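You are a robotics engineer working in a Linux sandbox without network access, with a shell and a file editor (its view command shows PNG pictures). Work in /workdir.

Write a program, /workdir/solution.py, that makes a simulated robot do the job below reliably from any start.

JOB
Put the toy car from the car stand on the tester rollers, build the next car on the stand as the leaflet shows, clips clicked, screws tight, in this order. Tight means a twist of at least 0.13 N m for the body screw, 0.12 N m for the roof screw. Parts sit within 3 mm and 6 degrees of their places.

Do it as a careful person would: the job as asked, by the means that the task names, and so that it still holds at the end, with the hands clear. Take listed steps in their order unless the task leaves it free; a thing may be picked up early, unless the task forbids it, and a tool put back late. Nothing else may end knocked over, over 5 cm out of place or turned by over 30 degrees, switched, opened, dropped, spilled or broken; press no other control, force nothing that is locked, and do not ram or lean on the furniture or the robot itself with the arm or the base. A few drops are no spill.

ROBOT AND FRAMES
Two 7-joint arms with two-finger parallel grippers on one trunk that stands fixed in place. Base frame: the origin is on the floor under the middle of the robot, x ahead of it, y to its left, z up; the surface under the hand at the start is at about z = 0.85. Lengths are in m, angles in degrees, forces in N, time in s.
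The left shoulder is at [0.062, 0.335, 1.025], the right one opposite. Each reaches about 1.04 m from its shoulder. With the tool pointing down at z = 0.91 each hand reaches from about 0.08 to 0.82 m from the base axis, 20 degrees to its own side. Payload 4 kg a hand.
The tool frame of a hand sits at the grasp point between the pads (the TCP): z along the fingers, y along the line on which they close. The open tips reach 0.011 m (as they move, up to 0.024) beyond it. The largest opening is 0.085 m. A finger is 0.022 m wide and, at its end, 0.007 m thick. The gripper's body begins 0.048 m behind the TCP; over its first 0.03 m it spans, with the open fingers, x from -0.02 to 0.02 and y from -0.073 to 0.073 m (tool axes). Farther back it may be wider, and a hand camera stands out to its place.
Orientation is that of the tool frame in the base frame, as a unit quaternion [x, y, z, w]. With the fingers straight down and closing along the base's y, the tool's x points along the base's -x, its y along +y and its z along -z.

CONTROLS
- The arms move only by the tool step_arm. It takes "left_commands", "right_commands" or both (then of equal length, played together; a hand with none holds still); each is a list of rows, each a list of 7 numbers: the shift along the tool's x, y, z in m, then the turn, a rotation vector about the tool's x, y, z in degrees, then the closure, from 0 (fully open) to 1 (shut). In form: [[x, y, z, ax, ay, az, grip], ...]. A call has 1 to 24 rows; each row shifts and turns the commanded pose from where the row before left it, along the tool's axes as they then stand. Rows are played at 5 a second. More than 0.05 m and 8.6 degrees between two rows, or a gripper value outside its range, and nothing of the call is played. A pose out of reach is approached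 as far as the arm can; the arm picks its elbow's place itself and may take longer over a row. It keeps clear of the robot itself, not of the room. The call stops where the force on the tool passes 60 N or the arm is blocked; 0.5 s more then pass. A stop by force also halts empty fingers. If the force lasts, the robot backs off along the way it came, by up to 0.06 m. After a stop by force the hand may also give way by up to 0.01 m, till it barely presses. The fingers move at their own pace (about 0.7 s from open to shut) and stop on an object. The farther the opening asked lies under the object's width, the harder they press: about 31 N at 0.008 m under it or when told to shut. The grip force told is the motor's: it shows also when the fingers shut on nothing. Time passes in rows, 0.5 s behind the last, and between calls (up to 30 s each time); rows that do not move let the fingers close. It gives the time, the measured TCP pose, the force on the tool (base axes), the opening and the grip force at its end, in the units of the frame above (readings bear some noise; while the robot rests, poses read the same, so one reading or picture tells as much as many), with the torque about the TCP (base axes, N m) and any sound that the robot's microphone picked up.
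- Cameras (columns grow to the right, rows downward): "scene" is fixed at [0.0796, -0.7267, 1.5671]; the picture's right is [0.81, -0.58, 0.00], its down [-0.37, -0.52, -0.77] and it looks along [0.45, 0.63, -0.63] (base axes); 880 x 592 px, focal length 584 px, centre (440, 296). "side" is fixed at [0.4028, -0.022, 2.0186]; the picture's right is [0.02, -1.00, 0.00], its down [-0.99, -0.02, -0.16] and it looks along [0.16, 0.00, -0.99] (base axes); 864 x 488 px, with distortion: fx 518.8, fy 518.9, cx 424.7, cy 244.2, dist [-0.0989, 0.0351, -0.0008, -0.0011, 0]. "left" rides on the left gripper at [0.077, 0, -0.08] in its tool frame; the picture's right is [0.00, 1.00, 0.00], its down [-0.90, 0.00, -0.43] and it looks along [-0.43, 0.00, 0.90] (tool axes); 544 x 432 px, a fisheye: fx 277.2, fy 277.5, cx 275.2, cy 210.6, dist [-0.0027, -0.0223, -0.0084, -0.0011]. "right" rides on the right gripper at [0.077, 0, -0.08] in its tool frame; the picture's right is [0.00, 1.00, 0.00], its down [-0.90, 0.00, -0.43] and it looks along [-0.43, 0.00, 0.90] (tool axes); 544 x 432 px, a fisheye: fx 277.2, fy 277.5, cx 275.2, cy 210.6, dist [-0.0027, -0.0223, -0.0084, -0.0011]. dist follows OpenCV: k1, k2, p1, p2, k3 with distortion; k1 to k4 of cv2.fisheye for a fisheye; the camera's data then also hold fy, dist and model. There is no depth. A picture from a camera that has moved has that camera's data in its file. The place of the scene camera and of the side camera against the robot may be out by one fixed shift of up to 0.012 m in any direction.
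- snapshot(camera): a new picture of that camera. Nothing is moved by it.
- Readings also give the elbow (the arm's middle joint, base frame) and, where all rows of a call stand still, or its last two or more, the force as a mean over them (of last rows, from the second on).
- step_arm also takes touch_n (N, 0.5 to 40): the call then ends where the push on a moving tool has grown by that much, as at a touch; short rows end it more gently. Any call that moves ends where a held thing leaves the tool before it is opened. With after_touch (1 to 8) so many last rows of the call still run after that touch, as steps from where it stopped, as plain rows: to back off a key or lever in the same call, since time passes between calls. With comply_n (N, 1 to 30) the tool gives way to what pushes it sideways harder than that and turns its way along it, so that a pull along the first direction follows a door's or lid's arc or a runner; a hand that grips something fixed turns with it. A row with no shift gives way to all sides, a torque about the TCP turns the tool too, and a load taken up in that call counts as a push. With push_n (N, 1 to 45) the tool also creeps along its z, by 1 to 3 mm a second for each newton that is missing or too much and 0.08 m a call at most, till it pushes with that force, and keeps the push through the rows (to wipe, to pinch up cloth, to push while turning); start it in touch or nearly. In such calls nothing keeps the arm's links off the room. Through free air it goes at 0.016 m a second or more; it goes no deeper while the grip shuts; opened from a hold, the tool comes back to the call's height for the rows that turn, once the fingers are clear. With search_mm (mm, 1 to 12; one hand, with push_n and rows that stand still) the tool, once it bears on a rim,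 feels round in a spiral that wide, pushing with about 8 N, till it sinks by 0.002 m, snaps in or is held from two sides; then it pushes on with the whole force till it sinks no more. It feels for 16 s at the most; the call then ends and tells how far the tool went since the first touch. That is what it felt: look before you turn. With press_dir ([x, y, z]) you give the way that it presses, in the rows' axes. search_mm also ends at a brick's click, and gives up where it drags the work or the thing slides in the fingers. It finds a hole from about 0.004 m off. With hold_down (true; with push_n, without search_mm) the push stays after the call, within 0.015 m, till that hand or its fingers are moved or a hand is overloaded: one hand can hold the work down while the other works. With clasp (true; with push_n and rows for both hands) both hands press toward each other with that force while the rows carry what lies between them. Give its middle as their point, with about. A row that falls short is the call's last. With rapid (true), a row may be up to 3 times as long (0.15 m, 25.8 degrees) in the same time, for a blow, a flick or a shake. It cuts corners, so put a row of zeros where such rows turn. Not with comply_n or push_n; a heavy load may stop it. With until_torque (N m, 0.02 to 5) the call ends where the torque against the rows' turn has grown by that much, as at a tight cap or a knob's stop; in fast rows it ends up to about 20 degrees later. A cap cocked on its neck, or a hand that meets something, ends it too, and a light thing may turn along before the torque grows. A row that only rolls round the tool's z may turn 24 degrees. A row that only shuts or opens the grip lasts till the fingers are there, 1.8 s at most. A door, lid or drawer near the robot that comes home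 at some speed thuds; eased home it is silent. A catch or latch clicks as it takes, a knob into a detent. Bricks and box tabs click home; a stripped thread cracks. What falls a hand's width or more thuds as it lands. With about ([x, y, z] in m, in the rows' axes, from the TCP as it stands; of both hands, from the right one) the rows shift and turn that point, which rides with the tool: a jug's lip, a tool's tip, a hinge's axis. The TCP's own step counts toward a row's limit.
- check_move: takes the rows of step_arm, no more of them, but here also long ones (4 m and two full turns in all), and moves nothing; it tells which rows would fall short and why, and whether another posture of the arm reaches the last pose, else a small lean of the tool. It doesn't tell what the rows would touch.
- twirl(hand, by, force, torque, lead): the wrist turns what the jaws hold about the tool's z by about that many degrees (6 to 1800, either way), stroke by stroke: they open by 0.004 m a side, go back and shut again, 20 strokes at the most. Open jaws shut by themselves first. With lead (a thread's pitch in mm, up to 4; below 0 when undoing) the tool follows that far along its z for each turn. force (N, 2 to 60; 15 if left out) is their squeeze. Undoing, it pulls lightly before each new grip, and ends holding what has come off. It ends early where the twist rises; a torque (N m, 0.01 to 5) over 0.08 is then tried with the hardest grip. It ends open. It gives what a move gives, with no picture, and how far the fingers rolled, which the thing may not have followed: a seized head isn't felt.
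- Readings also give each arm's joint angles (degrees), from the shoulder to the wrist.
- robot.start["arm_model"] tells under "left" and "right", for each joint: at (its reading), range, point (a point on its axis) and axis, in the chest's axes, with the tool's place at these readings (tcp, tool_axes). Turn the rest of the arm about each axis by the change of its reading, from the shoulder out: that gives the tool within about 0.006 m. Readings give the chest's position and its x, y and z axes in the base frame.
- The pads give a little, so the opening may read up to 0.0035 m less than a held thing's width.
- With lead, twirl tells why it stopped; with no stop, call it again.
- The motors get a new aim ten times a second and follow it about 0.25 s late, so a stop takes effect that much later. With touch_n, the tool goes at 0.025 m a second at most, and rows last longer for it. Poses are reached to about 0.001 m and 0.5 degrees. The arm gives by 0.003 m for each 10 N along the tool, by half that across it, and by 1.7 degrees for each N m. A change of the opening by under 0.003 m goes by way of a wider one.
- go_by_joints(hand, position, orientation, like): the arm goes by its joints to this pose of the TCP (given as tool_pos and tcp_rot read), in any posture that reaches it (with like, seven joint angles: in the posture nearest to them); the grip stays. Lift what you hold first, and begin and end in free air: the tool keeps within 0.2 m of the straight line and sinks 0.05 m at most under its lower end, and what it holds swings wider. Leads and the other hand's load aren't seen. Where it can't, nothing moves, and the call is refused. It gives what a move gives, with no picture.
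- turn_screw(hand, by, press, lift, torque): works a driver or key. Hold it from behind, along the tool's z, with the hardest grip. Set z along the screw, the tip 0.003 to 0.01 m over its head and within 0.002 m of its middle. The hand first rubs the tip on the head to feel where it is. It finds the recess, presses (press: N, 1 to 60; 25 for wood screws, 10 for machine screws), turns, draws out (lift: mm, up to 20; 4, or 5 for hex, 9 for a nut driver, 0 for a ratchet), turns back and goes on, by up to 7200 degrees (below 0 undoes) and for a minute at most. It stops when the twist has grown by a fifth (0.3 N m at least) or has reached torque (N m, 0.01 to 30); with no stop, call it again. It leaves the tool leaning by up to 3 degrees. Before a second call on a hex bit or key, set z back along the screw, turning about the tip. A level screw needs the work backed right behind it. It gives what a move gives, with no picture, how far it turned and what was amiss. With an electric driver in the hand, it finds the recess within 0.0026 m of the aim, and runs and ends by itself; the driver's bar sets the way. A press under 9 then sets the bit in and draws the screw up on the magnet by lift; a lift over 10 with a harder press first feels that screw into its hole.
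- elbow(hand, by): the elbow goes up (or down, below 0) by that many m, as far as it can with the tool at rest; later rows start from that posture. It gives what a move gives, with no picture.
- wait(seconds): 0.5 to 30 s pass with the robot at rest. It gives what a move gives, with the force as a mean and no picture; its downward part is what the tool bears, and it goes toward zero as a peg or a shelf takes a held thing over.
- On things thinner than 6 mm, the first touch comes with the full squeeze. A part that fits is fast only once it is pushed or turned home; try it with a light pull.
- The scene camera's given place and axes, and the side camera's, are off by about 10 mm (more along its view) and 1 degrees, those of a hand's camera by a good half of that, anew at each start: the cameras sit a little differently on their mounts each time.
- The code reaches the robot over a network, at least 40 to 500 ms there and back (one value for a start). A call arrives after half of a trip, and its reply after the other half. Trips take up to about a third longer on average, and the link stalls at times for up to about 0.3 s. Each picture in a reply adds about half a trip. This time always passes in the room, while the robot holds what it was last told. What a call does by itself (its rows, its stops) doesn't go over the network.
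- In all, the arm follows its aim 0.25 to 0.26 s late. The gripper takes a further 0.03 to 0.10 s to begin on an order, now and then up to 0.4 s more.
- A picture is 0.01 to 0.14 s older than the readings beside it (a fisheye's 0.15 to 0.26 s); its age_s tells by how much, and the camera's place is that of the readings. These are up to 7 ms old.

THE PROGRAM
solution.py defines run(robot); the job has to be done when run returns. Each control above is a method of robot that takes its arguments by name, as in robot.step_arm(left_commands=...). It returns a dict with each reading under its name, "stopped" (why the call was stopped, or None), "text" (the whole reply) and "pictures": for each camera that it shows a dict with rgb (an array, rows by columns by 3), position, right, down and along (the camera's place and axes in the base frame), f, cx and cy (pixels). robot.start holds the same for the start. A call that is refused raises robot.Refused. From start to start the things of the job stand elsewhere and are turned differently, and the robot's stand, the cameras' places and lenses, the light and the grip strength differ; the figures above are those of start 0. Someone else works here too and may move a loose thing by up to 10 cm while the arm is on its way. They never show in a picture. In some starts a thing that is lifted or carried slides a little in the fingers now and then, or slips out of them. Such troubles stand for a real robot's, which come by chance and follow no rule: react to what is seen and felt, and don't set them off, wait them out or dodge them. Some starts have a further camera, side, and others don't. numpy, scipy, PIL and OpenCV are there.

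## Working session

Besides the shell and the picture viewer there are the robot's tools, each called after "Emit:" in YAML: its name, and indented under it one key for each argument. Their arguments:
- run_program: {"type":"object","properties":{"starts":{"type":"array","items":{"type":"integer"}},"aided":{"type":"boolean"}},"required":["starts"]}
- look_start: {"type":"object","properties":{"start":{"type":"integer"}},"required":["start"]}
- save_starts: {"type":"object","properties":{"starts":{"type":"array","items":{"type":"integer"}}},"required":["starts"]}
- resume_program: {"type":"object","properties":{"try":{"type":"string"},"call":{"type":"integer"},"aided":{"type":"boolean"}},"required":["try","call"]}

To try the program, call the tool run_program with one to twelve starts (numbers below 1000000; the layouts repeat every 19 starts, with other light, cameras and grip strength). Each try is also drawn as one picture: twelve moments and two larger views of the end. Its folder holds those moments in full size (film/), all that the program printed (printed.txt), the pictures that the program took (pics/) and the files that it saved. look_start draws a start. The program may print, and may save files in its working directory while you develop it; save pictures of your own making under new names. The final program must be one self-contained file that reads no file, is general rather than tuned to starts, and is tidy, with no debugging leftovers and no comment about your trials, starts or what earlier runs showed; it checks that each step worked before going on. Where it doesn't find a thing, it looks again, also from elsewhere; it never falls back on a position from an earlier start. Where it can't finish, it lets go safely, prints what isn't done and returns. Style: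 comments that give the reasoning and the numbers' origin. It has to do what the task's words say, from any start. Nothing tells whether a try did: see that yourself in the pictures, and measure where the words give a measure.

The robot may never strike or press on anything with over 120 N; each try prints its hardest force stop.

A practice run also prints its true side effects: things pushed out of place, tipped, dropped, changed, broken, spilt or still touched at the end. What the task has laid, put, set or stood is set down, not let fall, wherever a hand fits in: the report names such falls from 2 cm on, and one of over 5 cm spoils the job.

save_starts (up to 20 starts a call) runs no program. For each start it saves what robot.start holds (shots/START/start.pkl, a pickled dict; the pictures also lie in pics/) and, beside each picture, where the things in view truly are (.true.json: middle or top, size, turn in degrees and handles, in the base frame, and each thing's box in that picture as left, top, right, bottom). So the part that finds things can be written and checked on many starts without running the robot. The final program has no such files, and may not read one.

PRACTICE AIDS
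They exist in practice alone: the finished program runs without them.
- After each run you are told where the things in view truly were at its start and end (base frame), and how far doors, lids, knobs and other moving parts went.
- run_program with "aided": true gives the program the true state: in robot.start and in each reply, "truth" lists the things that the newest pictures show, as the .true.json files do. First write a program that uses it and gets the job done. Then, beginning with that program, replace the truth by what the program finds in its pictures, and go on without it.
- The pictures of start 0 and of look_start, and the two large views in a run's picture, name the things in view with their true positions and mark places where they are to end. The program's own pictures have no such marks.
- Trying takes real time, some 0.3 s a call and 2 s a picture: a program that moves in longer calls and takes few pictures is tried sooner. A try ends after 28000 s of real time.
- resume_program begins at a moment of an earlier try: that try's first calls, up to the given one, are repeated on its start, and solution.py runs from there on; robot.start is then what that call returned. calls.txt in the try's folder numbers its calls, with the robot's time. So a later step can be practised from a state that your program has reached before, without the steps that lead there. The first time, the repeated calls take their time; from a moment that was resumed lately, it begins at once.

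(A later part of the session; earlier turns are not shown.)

View /workdir/dev/a.png

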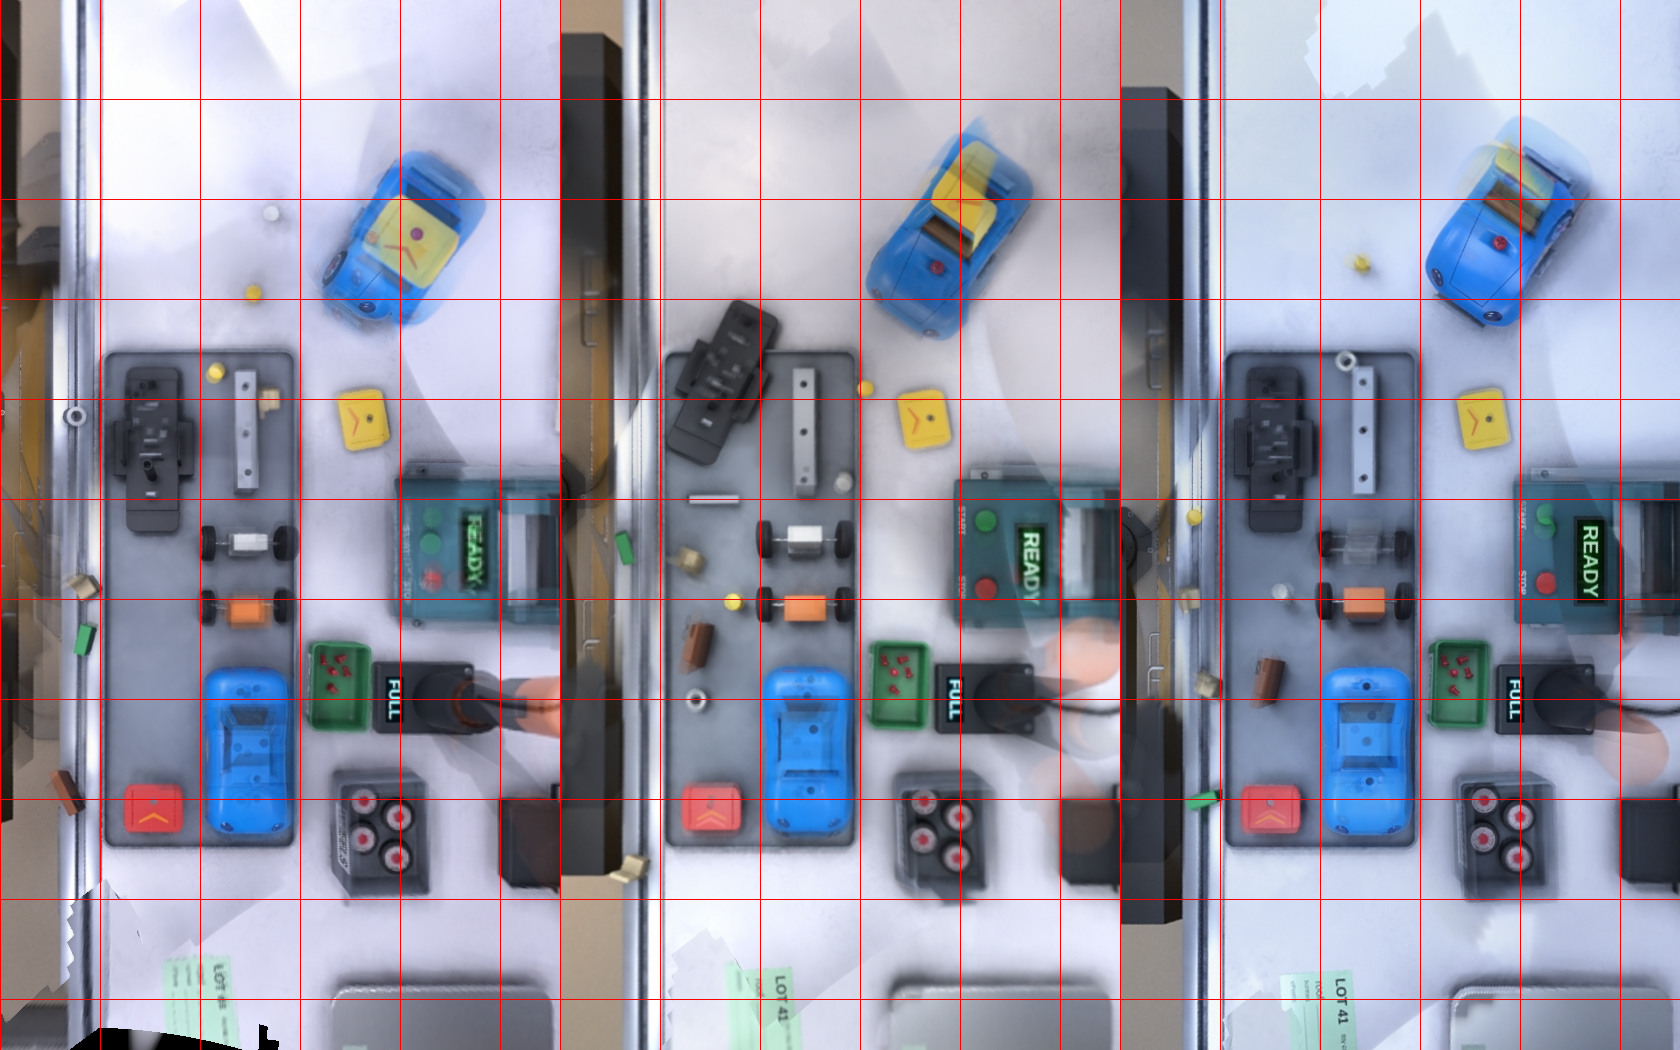

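```bash
cd /workdir; wc -l dev/src/*.py dev/hook2.py dev/mock.py
```

```text
   231 dev/src/10_geometry.py
    85 dev/src/20_shapes.py
   269 dev/src/30_vision.py
    69 dev/src/35_calibration.py
   246 dev/src/37_finding.py
   234 dev/src/40_arm.py
   175 dev/src/50_parts.py
   194 dev/src/60_bench.py
   338 dev/src/70_job.py
    75 dev/hook2.py
   129 dev/mock.py
  2045 total
```

```bash
cd /workdir; cat dev/src/10_geometry.py dev/src/20_shapes.py
```

```text
import contextlib
import functools
import itertools

import cv2
import numpy as np
from scipy.optimize import least_squares
from scipy.spatial.transform import Rotation

MM = 0.001
UP = np.array([0.0, 0.0, 1.0])


# ----------------------------------------------------------------------------
# Poses are 4 x 4 matrices, in metres.
# ----------------------------------------------------------------------------

def turn(vector):
    """The rotation matrix of a rotation vector given in degrees."""
    return Rotation.from_rotvec(np.radians(vector)).as_matrix()


def turn_vector(rot):
    return np.degrees(Rotation.from_matrix(rot).as_rotvec())


def frame(point=(0, 0, 0), rot=None, yaw=0.0):
    pose = np.eye(4)
    pose[:3, :3] = turn([0, 0, yaw]) if rot is None else rot
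    pose[:3, 3] = point
    return pose


def offset(x=0.0, y=0.0, z=0.0, yaw=0.0):
    """A pose given in millimetres and degrees."""
    return frame(np.array([x, y, z]) * MM, yaw=yaw)


def inverse(pose):
    return frame(-pose[:3, :3].T @ pose[:3, 3], pose[:3, :3].T)


def apply(pose, points):
    return np.asarray(points, float) @ pose[:3, :3].T + pose[:3, 3]


def shifted(pose, shift):
    return frame(pose[:3, 3] + shift, pose[:3, :3])


def raised(pose, height):
    return shifted(pose, UP * height)


def yaw_of(pose):
    return np.degrees(np.arctan2(pose[1, 0] - pose[0, 1], pose[0, 0] + pose[1, 1]))


def tilt_of(pose):
    return np.degrees(np.arccos(np.clip(pose[2, 2], -1, 1)))


def levelled(pose, z):
    return frame([*pose[:2, 3], z], yaw=yaw_of(pose))


def upright(pose):
    return tilt_of(pose) < 25


def wrap(angle, period=360.0):
    return (angle + period / 2) % period - period / 2


def unit(vectors):
    return vectors / (np.linalg.norm(vectors, axis=-1, keepdims=True) + 1e-12)


def first(pair):
    return pair[0]


def flat_distance(a, b):
    return np.hypot(a[0] - b[0], a[1] - b[1])


class Shape:
    """A thing's outline, in millimetres in its own frame.

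    boxes: (x0, x1, y0, y1, z0, z1). rods: (axis, centre, radius, from, to),
    the centre given in the two other coordinates. marks: lines of points that
    show on the surface. cores: boxes that only hide what lies behind them.
    """

    STEP = 2 * MM  # between edge samples: some 4 pixels in a close view

    def __init__(self, boxes=(), rods=(), marks=(), cores=()):
        self.boxes = np.array([*boxes, *cores], float).reshape(-1, 3, 2) * MM
        self.rods = [(axis, np.array(centre) * MM, radius * MM, low * MM, high * MM)
                     for axis, centre, radius, low, high in rods]
        lines = [np.array(mark, float) * MM for mark in marks]
        self.hulls = [np.array(list(itertools.product(*box))) for box in self.boxes]
        for corners in self.hulls[:len(boxes)]:
            lines += [corners[[i, i | bit]] for i in range(8) for bit in (1, 2, 4) if not i & bit]
        for axis, centre, radius, low, high in rods:
            rims = [np.array(circle(axis, centre, radius, end)) * MM for end in (low, high)]
            lines += rims
            self.hulls.append(np.vstack(rims))
        samples = [self._sample(line) for line in lines] or [(np.zeros((0, 3)),) * 2]
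        self.points, self.tangents = (np.vstack(part) for part in zip(*samples))
        self.corners = np.vstack(self.hulls or lines)
        self.low, self.high = self.corners.min(0), self.corners.max(0)
        self.middle = (self.low + self.high) / 2
        self.radius = np.linalg.norm(self.high - self.low) / 2

    def _sample(self, line):
        legs = np.diff(line, axis=0)
        ends = np.cumsum(np.linalg.norm(legs, axis=1))
        count = max(1, int(round(ends[-1] / self.STEP)))
        at = (np.arange(count) + 0.5) * ends[-1] / count
        leg = np.searchsorted(ends, at)
        return line[leg + 1] - unit(legs[leg]) * (ends[leg] - at)[:, None], unit(legs[leg])

    def edges(self, eye):
        """Edge samples and their tangents, with the rods' flanks as seen from eye."""
        points, tangents = [self.points], [self.tangents]
        for axis, centre, radius, low, high in self.rods:
            away = np.delete(eye, axis) - centre
            share = radius / max(np.linalg.norm(away), radius)
            along, across = unit(away), unit(np.array([-away[1], away[0]]))
            for side in (-1, 1):
                foot = centre + radius * (share * along + side * np.sqrt(1 - share ** 2) * across)
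                flank = self._sample(np.array([np.insert(foot, axis, end) for end in (low, high)]))
                points.append(flank[0])
                tangents.append(flank[1])
        return np.vstack(points), np.vstack(tangents)

    def distance(self, points):
        """From each point to the solid; below 0 inside it."""
        gaps = [np.maximum(box[:, 0] - points, points - box[:, 1]) for box in self.boxes]
        for axis, centre, radius, low, high in self.rods:
            across = np.linalg.norm(np.delete(points, axis, axis=1) - centre, axis=1) - radius
            gaps.append(np.stack([across, np.maximum(low - points[:, axis], points[:, axis] - high)], 1))
        return np.min([np.linalg.norm(np.maximum(gap, 0), axis=1) + np.minimum(gap.max(1), 0) for gap in gaps], 0)

    def filling(self, step, inset=0.0):
        """Points that fill the solid, at most step apart, out to inset under its surface."""
        def spaced(low, high):
            margin = min(inset, (high - low) / 3)
            return np.linspace(low + margin, high - margin, int(np.ceil((high - low) / step)) + 1)

        points = [point for box in self.boxes for point in itertools.product(*(spaced(*side) for side in box))]
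        for axis, centre, radius, low, high in self.rods:
            angles = np.linspace(0, 2 * np.pi, max(4, int(2 * np.pi * radius / step)), endpoint=False)
            ring = centre + max(radius - inset, 0) * np.stack([np.cos(angles), np.sin(angles)], 1)
            points += [np.insert(spot, axis, level) for spot in ring for level in spaced(low, high)]
        return np.array(points)

    def crust(self):
        """Points all over the solid's surface."""
        points = self.filling(4 * MM)
        return points[self.distance(points) > -MM]

    def gap(self, pose, points, far=0.03):
        """How near the points come to the solid at pose; far at the most."""
        local = apply(inverse(pose), points)
        near = local[((local > self.low - far) & (local < self.high + far)).all(1)]
        return self.distance(near).min(initial=far)

    def lowest(self, pose):
        return apply(pose, self.corners)[:, 2].min()

    def hides(self, eye, points, skin=0.15 * MM):
        """Which of the points the solid, shrunk by skin, hides from eye."""
        ray = points - eye
        ray[np.abs(ray) < 1e-9] = 1e-9
        near = (self.boxes[:, :, 0] + skin - eye) / ray[:, None]
        far = (self.boxes[:, :, 1] - skin - eye) / ray[:, None]
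        enter, leave = np.minimum(near, far).max(2), np.maximum(near, far).min(2)
        hidden = ((enter < leave) & (enter < 1) & (leave > 0)).any(1)
        for axis, centre, radius, low, high in self.rods:
            start, way = np.delete(eye, axis) - centre, np.delete(ray, axis, axis=1)
            a, b = (way * way).sum(1), way @ start
            root = np.sqrt(np.maximum(b * b - a * (start @ start - (radius - skin) ** 2), 0))
            near = (low + skin - eye[axis]) / ray[:, axis]
            far = (high - skin - eye[axis]) / ray[:, axis]
            enter = np.maximum((-b - root) / a, np.minimum(near, far))
            leave = np.minimum((-b + root) / a, np.maximum(near, far))
            hidden |= (enter < leave) & (enter < 1) & (leave > 0)
        return hidden


class Group:
    """Shapes that move as one, for fitting. members: (shape, its pose in the group's frame)."""

    def __init__(self, members):
        self.members = members
        self.middle = apply(members[0][1], members[0][0].middle)

    def edges(self, eye):
        points, tangents = [], []
        for shape, pose in self.members:
            own = shape.edges(apply(inverse(pose), eye))
            points.append(apply(pose, own[0]))
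            tangents.append(own[1] @ pose[:3, :3].T)
        return np.vstack(points), np.vstack(tangents)

    def hides(self, eye, points):
        return np.any([shape.hides(apply(inverse(pose), eye), apply(inverse(pose), points))
                       for shape, pose in self.members], 0)


def circle(axis, centre, radius, level):
    angles = np.linspace(0, 2 * np.pi, 25)
    return [np.insert(np.array(centre) + radius * np.array([np.cos(a), np.sin(a)]), axis, level)
            for a in angles]


def block(width, length, low, high, x=0.0, y=0.0):
    return (x - width / 2, x + width / 2, y - length / 2, y + length / 2, low, high)


def lifted(marks, y, z):
    return [np.array(mark) + (0, y, z) for mark in marks]


def outline(width, length, z, x=0.0, y=0.0):
    return [(x + i * width / 2, y + j * length / 2, z)
            for i, j in ((-1, -1), (1, -1), (1, 1), (-1, 1), (-1, -1))]


# ----------------------------------------------------------------------------
# The things of the job, measured in calibrated close-up pictures. Each frame
# has its origin under the middle of the thing, y to the car's rear, z up.
# ----------------------------------------------------------------------------

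DECK = 5.3  # the chassis's top face, on which the parts sit
PEG_TOP = 14.0
FRONT_POST, REAR_POST = -28.9, 65.9
PEGS = {"front axle": (0, -48.3), "dashboard": (0, -11.8), "horn": (0, 1.0),
        "left seat": (13.2, 19.5), "right seat": (-13.2, 19.5), "motor axle": (0, 47.3)}
PEG_SIZES = {"front axle": (10, 5), "dashboard": (21.5, 4), "horn": (14, 5),
             "left seat": (6.5, 6.5), "right seat": (6.5, 6.5), "motor axle": (18, 3.5)}

CHASSIS = Shape(
    boxes=[*(block(*PEG_SIZES[name], DECK, PEG_TOP, *PEGS[name]) for name in PEGS),
           block(3, 39.3, 2, 13.5, 27.5, 1.5), block(3, 39.3, 2, 13.5, -27.5, 1.5),
           block(15, 55.3, 0, 2, 33, 1.6), block(15, 55.3, 0, 2, -33, 1.6)],
    rods=[(2, (0, FRONT_POST), 4.2, DECK, 28), (2, (0, REAR_POST), 4.2, DECK, 28)],
    marks=[*([(x, -62, DECK), (x, 71, DECK)] for x in (-25.3, 25.3)),
           *([(-18, y, 2), (18, y, 2)] for y in (-82.4, 82.4))],
    cores=[block(50, 133, 0, DECK, 0, 4.5), block(50, 164, 0, 2)])

STAND = Shape(
    boxes=[block(50, 4, -4, 7, 0, 88.3), block(50, 4, -4, 7, 0, -88.3),
           block(2, 28, -4, 4, 43.3), block(2, 28, -4, 4, -43.3)],
    marks=[*([(x, -86, 0), (x, 86, 0)] for x in (-25, 25)),
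           *([(25 * i, 14 * j, 0), (42 * i, 14 * j, 0)] for i in (-1, 1) for j in (-1, 1))],
    cores=[block(50, 172, -4, 0), block(84, 28, -4, 0)])


def axle_shape(width, length, height, y):
    return Shape(boxes=[block(width, length, 0, height)],
                 rods=[(0, (y, 4), 17, 31, 41), (0, (y, 4), 17, -41, -31)])


MOTOR_AXLE = axle_shape(36, 22, 20, 4)
FRONT_AXLE = axle_shape(30, 14, 18, 0)
HORN = Shape(boxes=[block(30, 12, 0, 16)])
BALLAST = Shape(rods=[(2, (0, 0), 9.5, 0, 16)], marks=[circle(2, (0, 0), 5.5, 16)])
SEAT = Shape(boxes=[block(19, 20, 0, 18), block(19, 5, 18, 35, 0, 7.5)])
DASHBOARD = Shape(boxes=[block(44, 9, 0, 35)], rods=[(1, (12, 27.5), 7, 6, 8.5)])
SHANK = 17.0
THREAD, PITCH = 4.0, 0.7  # an M4 screw; its head stands THREAD high when the thread first touches
SCREW_HEAD = (2, (0, 0), 7.5, SHANK, 28)
SCREW = Shape(rods=[SCREW_HEAD, (2, (0, 0), 2.4, 0.2, SHANK)])

ROOF_HOLE = 6.4
ROOF_MARKS = [*([(x, -15, 7), (x, 15, 7)] for x in (-28.3, 28.3)),
              *([(-21, y, 7), (21, y, 7)] for y in (-22.6, 22.6)),
              *([(-14, y - 6.5, 7), (0, y, 7), (14, y - 6.5, 7)] for y in (-7.7, -4.9)),
              circle(2, (0, ROOF_HOLE), 3.3, 7)]
ROOF = Shape(marks=ROOF_MARKS, cores=[block(56.6, 45, 4.5, 7), block(56.6, 30, 0, 7)])

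# The body is rounded, so only its windows, cabin roof and screw holes give true edges.
BODY_FOOT, BOSS_TOP, CABIN_TOP = 3.0, 37.5, 51.0  # the foot's height is over the chassis's
ROOF_PLACE = (0, 18.2, 47.0)
BODY_MARKS = [[(-24, -18, 36.6), (24, -18, 36.6)], [(-24, 50.6, 37), (24, 50.6, 37)],
              *(circle(2, (0, y), 3.3, BOSS_TOP) for y in (FRONT_POST, REAR_POST))]
BODY_CORES = [block(80, 130, 0, 24), block(56, 162, 0, 20), block(58, 130, 24, 35.5, 0, 6),
              block(51, 45.5, 36, CABIN_TOP, 0, 15.9)]
BODY = Shape(marks=[*BODY_MARKS, outline(51, 45.5, CABIN_TOP, 0, 15.9), circle(2, (0, 24.6), 3.3, CABIN_TOP)],
             cores=BODY_CORES)
CAR = Shape(marks=[*BODY_MARKS[:2], *lifted(ROOF_MARKS[:-1], *ROOF_PLACE[1:])],
            cores=[*BODY_CORES, block(56.6, 45, 48, 54, 0, ROOF_PLACE[1])])

# The tester's frame lies on the bench, with its control box toward -y.
ROLLER_TOP = 49.0
TESTER_CORES = [block(14, 194, 0, 61, -57.5), block(14, 194, 0, 61, 57.5), block(126, 80, 0, 35, 0, -140)]
TESTER = Shape(marks=[*(outline(14, 194, 61, x) for x in (-57.5, 57.5)),
                      *([(-48, y, 46.5), (48, y, 46.5)] for y in (-73, -25.5, 25.5, 73))],
               cores=TESTER_CORES)

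# The parts' tray: a rim, a bar for screws, and rests for axles, chassis and roof.
TRAY_RIM = 12.0
TRAY_OUTLINE = outline(191, 495, TRAY_RIM)
TRAY = Shape(boxes=[block(20, 122, 4, 20, 44, 169), *(block(32, 22, 4, 19, 43.5, y) for y in (55, -10)),
                    *(block(50, 8, 4, 14, -46.5, y) for y in (200, 100))],
             marks=[TRAY_OUTLINE],
             cores=[*(block(4.5, 496, 0, TRAY_RIM, x) for x in (-93.7, 93.7)),
                    *(block(192, 4.5, 0, TRAY_RIM, 0, y) for y in (-245.7, 245.7)), block(40, 36, 4, 20, -46.5, -208)])

# The electric driver is not used, but it stands 0.21 m tall among the things.
DRIVER_CAP = (2, (0, 0), 18, 180, 208)
DRIVER = Shape(rods=[DRIVER_CAP], cores=[block(32, 32, 0, 180)])
```

```bash
cd /workdir; cat dev/src/30_vision.py dev/src/35_calibration.py
```

```text
# ----------------------------------------------------------------------------
# Pictures, and fitting a shape's edges to them.
# ----------------------------------------------------------------------------

# The hand camera's nominal place in the tool frame (its axes: right, down, along).
CAMERA = frame([0.077, 0, -0.08], turn([0, -25.5, 0]) @ turn([0, 0, 90]))


def finger_reach(width):
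    """How far the tips stand beyond the TCP: 11 mm open, 24 mm shut, on a 57 mm link."""
    return 0.024 - 0.057 + np.sqrt(0.057 ** 2 - ((width - 0.012) / 2) ** 2)


def hand_shape(width):
    """The fingers and, roughly, the linkage behind them, as far as they block the view."""
    inner, tip = width / 2 / MM, finger_reach(width) / MM
    return Shape(cores=[(-12, 12, inner, inner + 14, tip - 45, tip),
                        (-12, 12, -inner - 14, -inner, tip - 45, tip),
                        (-20, 20, inner - 6, inner + 36, -70, tip - 38),
                        (-20, 20, -inner - 36, 6 - inner, -70, tip - 38),
                        (-22, 22, -75, 75, -150, -40)])


# Hue in degrees, saturation and value, each from low to high, once the light's cast is taken out.
COLOURS = {"red": ((-10, 8), (0.33, 1), (0.3, 2)),
           "brown": ((9, 24), (0.3, 0.65), (0.08, 0.8)),
           "orange": ((15, 28), (0.5, 1), (0.3, 2)),
           "tan": ((33, 50), (0.18, 0.37), (0.15, 2)),
           "yellow": ((41, 60), (0.45, 1), (0.3, 2)),
           "green": ((128, 155), (0.33, 0.7), (0.15, 2)),
           "teal": ((175, 202), (0.28, 0.6), (0.15, 0.75)),
           "blue": ((199, 222), (0.52, 1), (0.25, 2)),
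           "dark": ((-360, 360), (0, 0.3), (0, 0.37)),
           "black": ((-360, 360), (0, 0.4), (0, 0.22)),
           "white": ((-360, 360), (0, 0.12), (0.75, 2)),
           "bare": ((-360, 360), (0, 0.19), (0.42, 2)),
           "grey": ((-360, 360), (0, 0.19), (0, 2))}

FAINT_EDGE = 0.03  # contrast per pixel that stands clear of the cameras' noise


def packed(image, dtype):
    """A map of values up to 1 as integers: a survey keeps some hundreds of maps."""
    return np.round(image * np.iinfo(dtype).max).astype(dtype)


def unpacked(image):
    return image / np.float32(np.iinfo(image.dtype).max)


class View:
    """One picture of a hand's fisheye camera."""

    def __init__(self, picture, tcp, width, mount):
        # The camera's axes are told with more digits than the tool's quaternion.
        axes = np.array([picture["right"], picture["down"], picture["along"]], float).T
        self.tool = frame(tcp, Rotation.from_matrix(axes).as_matrix() @ CAMERA[:3, :3].T)
        self.nominal = self.tool @ CAMERA
        self.focal = np.array([picture["f"], picture.get("fy", picture["f"])])
        self.centre = np.array([picture["cx"], picture["cy"]])
        self.lens = np.array(picture["dist"], float)[:4]
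        self.rgb = np.array(picture["rgb"], np.uint8)[:, :, :3]
        self.size = np.array(self.rgb.shape[1::-1])
        self.hand = hand_shape(width)
        self.tone = cv2.GaussianBlur(packed(unpacked(self.rgb), np.uint16), (0, 0), 0.6)
        self.maps = {}
        self.mount(mount)

    def mount(self, error):
        """Set the camera's true place, given the error of its mount."""
        self.pose = self.nominal @ error
        self.eye = self.pose[:3, 3]

    def _bend(self, angle):
        k, square = self.lens, angle * angle
        return 1 + square * (k[0] + square * (k[1] + square * (k[2] + square * k[3])))

    def project(self, points):
        local = (points - self.eye) @ self.pose[:3, :3]
        radius = np.hypot(local[..., 0], local[..., 1]) + 1e-12
        angle = np.minimum(np.arctan2(radius, local[..., 2]), 1.4)
        return local[..., :2] * (angle * self._bend(angle) / radius)[..., None] * self.focal + self.centre

    def local_rays(self, pixels):
        plane = (np.asarray(pixels, float) - self.centre) / self.focal
        bent = np.linalg.norm(plane, axis=-1) + 1e-12
        angle = bent
        for _ in range(6):
            angle = np.minimum(bent / self._bend(angle), 1.4)
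        return np.concatenate([plane * (np.sin(angle) / bent)[..., None], np.cos(angle)[..., None]], -1)

    def on_level(self, pixels, z):
        """Where the pixels' rays meet the level z."""
        rays = self.local_rays(pixels) @ self.pose[:3, :3].T
        return self.eye + rays * ((z - self.eye[2]) / np.minimum(rays[..., 2], -0.05))[..., None]

    def in_frame(self, pixels):
        # The fisheye's image circle ends about one radian off its axis.
        return (((pixels > 3) & (pixels < self.size - 3)).all(-1)
                & (np.linalg.norm((pixels - self.centre) / self.focal, axis=-1) < 0.97))

    def sees(self, points, others=()):
        """Which points are in the picture and hidden neither by the hand nor by the others."""
        points = np.atleast_2d(points)
        seen = self.in_frame(self.project(points))
        for shape, pose in [(self.hand, self.tool), *others]:
            back = inverse(pose)
            seen &= ~shape.hides(apply(back, self.eye), apply(back, points))
        return seen

    def edges(self, shape, pose, others=()):
        """The shape's visible edge samples: points, their pixels, and normals in the picture."""
        points, tangents = shape.edges(apply(inverse(pose), self.eye))
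        points, tangents = apply(pose, points), tangents @ pose[:3, :3].T
        pixels = self.project(points)
        along = self.project(points + tangents * MM) - pixels
        scale = self.focal[0] * MM / np.linalg.norm(points - self.eye, axis=1)
        # An edge seen end-on has no direction in the picture.
        keep = self.sees(points, [(shape, pose), *others]) & (np.linalg.norm(along, axis=1) > 0.3 * scale)
        return points[keep], pixels[keep], unit(along[keep])[:, ::-1] * [1, -1]

    def read(self, image, pixels):
        grid = pixels.reshape(-1, pixels.shape[-2], 2).astype(np.float32)
        values = cv2.remap(image, grid[..., 0], grid[..., 1], cv2.INTER_LINEAR,
                           borderMode=cv2.BORDER_REPLICATE)
        return unpacked(values).reshape(pixels.shape[:-1] + image.shape[2:])

    def clear(self):
        """1 where a pixel shows the room, 0 where it shows the hand or lies outside the image circle."""
        pixels = np.stack(np.meshgrid(*(np.arange(4, side, 8) for side in self.size)), -1)
        points = apply(self.pose, 0.2 * self.local_rays(pixels)).reshape(-1, 3)
        seen = packed(self.sees(points).reshape(pixels.shape[:2]), np.uint8)
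        return cv2.resize(cv2.erode(seen, np.ones((3, 3)), borderValue=0), tuple(self.size))

    def hsv(self):
        # Most of what is in view is grey or white, which gives the cast. Burnt-out white has none.
        tone = unpacked(self.tone)
        brightest, dimmest = tone.max(2), tone.min(2)
        grey = tone[(brightest > 0.25) & (brightest < 0.95) & (dimmest > 0.75 * brightest)]
        cast = np.median(grey / grey.mean(1, keepdims=True), 0) if len(grey) else np.ones(3)
        share = np.clip((1 - dimmest) / 0.2, 0, 1)[..., None]
        hsv = cv2.cvtColor((tone / cast ** share).astype(np.float32), cv2.COLOR_RGB2HSV)
        hsv[..., 0] = wrap(hsv[..., 0] - 120) + 120
        hsv[..., 2] /= np.percentile(hsv[..., 2][self.clear > 127], 92)  # the white bench counts as 1
        return hsv.astype(np.float16)

    def shade(self):
        """Brightness, scaled so that edges in dark and light places count alike."""
        return packed(np.sqrt(np.minimum(self.hsv[..., 2] / np.float32(4), 1), dtype=np.float32), np.uint16)

    def likeness(self, colour):
        """How well each pixel has the colour, 0 to 1."""
        if colour not in self.maps:
            low, high = np.array(COLOURS[colour], np.float32).T
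            inside = np.minimum(self.hsv - low, high - self.hsv) / np.float32([6, 0.08, 0.12])
            likeness = np.clip(inside + 1, 0, 1).prod(2)
            if colour == "grey":
                # Grey and white things show only by being lighter or darker than their ground.
                shade = cv2.cvtColor(self.rgb, cv2.COLOR_RGB2GRAY)
                ratio = (shade + np.float32(20)) / (cv2.medianBlur(shade, 51) + np.float32(20))
                likeness *= cv2.dilate(np.clip(np.abs(np.log(ratio)) / 0.2, 0, 1), np.ones((2, 2)))
            self.maps[colour] = packed(likeness, np.uint8)
        return self.maps[colour]

    def edge_map(self):
        """Each pixel's edge as a vector: its clearness, at twice its normal's angle."""
        shade = np.sqrt(unpacked(self.tone))
        across, down = (cv2.Scharr(shade, -1, *order) / 32 for order in ((1, 0), (0, 1)))
        ways = np.stack([(across ** 2 - down ** 2).sum(2), (2 * across * down).sum(2)], -1)
        power = (across ** 2 + down ** 2).sum(2, keepdims=True)
        clearness = power / (power + FAINT_EDGE ** 2)
        return packed(cv2.GaussianBlur(clearness * ways / (power + 1e-9), (0, 0), 0.7), np.int16)

    def contrast(self, pixels, normals, reach):
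        """Edge strength across each sample, every half pixel out to reach."""
        steps = np.arange(-2 * reach - 1, 2 * reach + 2) / 2
        line = pixels[:, None] + steps[:, None] * normals[:, None]
        aside = normals[:, None, ::-1] * [1, -1]
        profile = sum(self.read(self.tone, line + k * aside) for k in (-1, 0, 1)) / 3
        slope = np.linalg.norm(profile[:, 2:] - profile[:, :-2], axis=2)
        # Dark parts have faint edges; scale by the local brightness, the same along a profile.
        return steps[1:-1], slope / np.sqrt(profile.mean((1, 2)) + 0.05)[:, None]


def find_edges(view, pixels, normals, reach):
    """For each sample, the offset in pixels to the best edge nearby, and how clear that is."""
    steps, strength = view.contrast(pixels, normals, reach + 1)
    peak = (strength[:, 1:-1] >= strength[:, :-2]) & (strength[:, 1:-1] > strength[:, 2:])
    merit = peak * np.sqrt(strength[:, 1:-1]) * np.exp(-0.5 * (steps[1:-1] / (0.7 * reach)) ** 2)
    rows, best = np.arange(len(pixels)), merit.argmax(1)
    before, at, after = (strength[rows, best + k] for k in range(3))
    fraction = 0.25 * (before - after) / np.minimum(before - 2 * at + after, -1e-6)
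    clear = peak[rows, best] * at ** 2 / (at ** 2 + FAINT_EDGE ** 2)
    return steps[best + 1] + np.clip(fraction, -0.25, 0.25), clear


def doubled(normals):
    """Unit vectors at twice the normals' angles, as in an edge map: an edge has no front or back."""
    return np.stack([normals[:, 0] ** 2 - normals[:, 1] ** 2, 2 * normals.prod(1)], 1)


def slide(shape, pose, views, spans, others=()):
    """The pose, shifted by up to spans (mm, along its own axes) to where most of its edges show."""
    shifts = 1.5 * MM * np.array(list(itertools.product(*(np.arange(-(span // 1.5), span // 1.5 + 1) for span in spans))))
    merit = np.zeros(len(shifts))
    for view in views:
        samples = view.edges(shape, pose, others)
        points, pixels, normals = (part[::3 if len(shifts) > 100 else 1] for part in samples)
        if len(points) > 2:
            drift = np.stack([view.project(points + axis * MM) - pixels for axis in pose[:3, :3].T]) / MM
            edges = view.read(view.edge_map, pixels + np.tensordot(shifts, drift, 1))
            merit += np.tensordot(edges, doubled(normals), 2)
    return pose @ frame(shifts[merit.argmax()]) if merit.any() else pose


def sag(shape, pose, view, most):
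    """By how much, up to most, the shape's edges show lower than its pose has them."""
    points, _, normals = view.edges(shape, pose)
    if len(points) < 10:
        return 0.0
    drops = np.arange(-1.5 * MM, most, 0.5 * MM)
    edges = view.read(view.edge_map, view.project(points - drops[:, None, None] * UP))
    return drops[np.tensordot(edges, doubled(normals), 2).argmax()]


def fit(shape, pose, views, slack, reaches=(5, 3, 2, 2), others=(), axes=np.eye(3), prior=None):
    """Refine a pose until the shape's edges lie on edges in the views.

    slack: how far it may stray from prior (default: the first pose), in mm
    along and degrees about axes. Returns the pose and the share of the
    visible edges that were found, 0 to 1.
    """
    prior = pose if prior is None else prior
    stiffness = 1 / (np.array(slack, float) * np.repeat([MM, np.pi / 180], 3)) ** 2
    quality = 0.0
    for reach in reaches:
        middle = apply(pose, shape.middle)
        rows, offsets, weights = [], [], []
        for view in views:
            points, pixels, normals = view.edges(shape, pose, others)
            if len(points) < 3:
                continue
            shift, clear = find_edges(view, pixels, normals, reach)
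            pull = np.stack([((view.project(points + axis * 1e-4) - pixels) * normals).sum(1)
                             for axis in np.eye(3)], 1) / 1e-4
            rows.append(np.hstack([pull @ axes, np.cross(points - middle, pull) @ axes]))
            offsets.append(shift)
            weights.append(clear)
        if not rows:
            return pose, 0.0
        rows, offsets, weights = np.vstack(rows), np.concatenate(offsets), np.concatenate(weights)
        strayed = np.concatenate([(middle - apply(prior, shape.middle)) @ axes,
                                  np.radians(turn_vector(pose[:3, :3] @ prior[:3, :3].T)) @ axes])
        step = np.zeros(6)
        for scale in np.array([0.8, 0.5, 0.35, 0.3]) * reach:
            # Neighbouring samples share their errors, so each counts as one pixel uncertain.
            robust = weights / (1 + ((offsets - rows @ step) / scale) ** 2) ** 2
            step = np.linalg.solve((rows.T * robust) @ rows + np.diag(stiffness),
                                   (rows.T * robust) @ offsets - stiffness * strayed)
        spin = turn(np.degrees(axes @ step[3:]))
        pose = frame(middle + axes @ step[:3] + spin @ (pose[:3, 3] - middle), spin @ pose[:3, :3])
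        quality = float(np.mean(weights * np.exp(-0.5 * ((offsets - rows @ step) / 0.8) ** 2)))
    return pose, quality



# ----------------------------------------------------------------------------
# The hand cameras sit up to about 12 mm and 1 degree off their told places,
# far more than the parts' play. Spots seen from several poses give the error.
# ----------------------------------------------------------------------------

BENCH = 0.85


def square(middle, half):
    """An area, as (x0, x1, y0, y1)."""
    return middle[0] - half, middle[0] + half, middle[1] - half, middle[1] + half


def level_grid(area, cell):
    """The x and y of a grid's cells; x runs along the rows."""
    return np.stack(np.meshgrid(np.arange(*area[:2], cell), np.arange(*area[2:], cell)), -1)


def at_height(flat, z):
    return np.concatenate([flat, np.full(flat.shape[:-1] + (1,), z)], -1)


def landmarks(view):
    """SIFT spots of the view, redrawn as from straight above so that all views look alike."""
    cell, coarse, level = 0.8 * MM, 8, BENCH + 15 * MM
    middle = (view.on_level(view.centre, level) + view.eye) / 2
    grid = at_height(level_grid(square(middle, 0.32), cell), level)
    picture = packed(view.read(cv2.cvtColor(view.rgb, cv2.COLOR_RGB2GRAY), view.project(grid)), np.uint8)
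    few = grid[::coarse, ::coarse]
    seen = view.sees(few.reshape(-1, 3)).reshape(few.shape[:2]).astype(np.uint8)
    seen = cv2.resize(cv2.erode(seen, np.ones((3, 3))), picture.shape[::-1], interpolation=cv2.INTER_NEAREST)
    sift = cv2.SIFT_create(1500, contrastThreshold=0.02, enable_precise_upscale=True)
    # Large blobs have no sharp middle.
    spots, codes = sift.compute(picture, [spot for spot in sift.detect(picture, seen) if spot.size < 12])
    if len(spots) < 2:
        return None
    points = grid[0, 0] + at_height(np.array([spot.pt for spot in spots]) * cell, 0.0)
    return points, view.local_rays(view.project(points)), codes


def calibrate(views):
    """The mount's error that makes matched rays meet, and how many pairs then do."""
    marks = [landmarks(view) for view in views]
    pairs = []
    for i, j in itertools.combinations([k for k, mark in enumerate(marks) if mark], 2):
        for best, second in cv2.BFMatcher().knnMatch(marks[i][2], marks[j][2], k=2):
            a, b = best.queryIdx, best.trainIdx
            if best.distance < 0.7 * second.distance and flat_distance(marks[i][0][a], marks[j][0][b]) < 0.05:
                pairs.append((i, j, marks[i][1][a], marks[j][1][b]))
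    if len(pairs) < 50:
        return np.eye(4), 0
    first, second, rays_a, rays_b = map(np.array, zip(*pairs))
    nominal = np.array([view.nominal for view in views])

    def misses(x):
        """How far each pair of rays is from sharing a plane, in pixels."""
        poses = nominal @ frame(x[:3] * MM, turn(x[3:]))
        a = np.einsum("nij,nj->ni", poses[first, :3, :3], rays_a)
        b = np.einsum("nij,nj->ni", poses[second, :3, :3], rays_b)
        base = unit(poses[second, :3, 3] - poses[first, :3, 3])
        spread = np.sqrt((np.cross(base, a) ** 2 + np.cross(base, b) ** 2).sum(1))
        return (np.cross(a, b) * base).sum(1) / spread * views[0].focal[0]

    x = np.zeros(6)
    for scale in (4.0, 0.4):
        x = least_squares(misses, x, loss="cauchy", f_scale=scale, x_scale=[1, 1, 1, 0.2, 0.2, 0.2]).x
    return frame(x[:3] * MM, turn(x[3:])), int((np.abs(misses(x)) < 0.5).sum())
```

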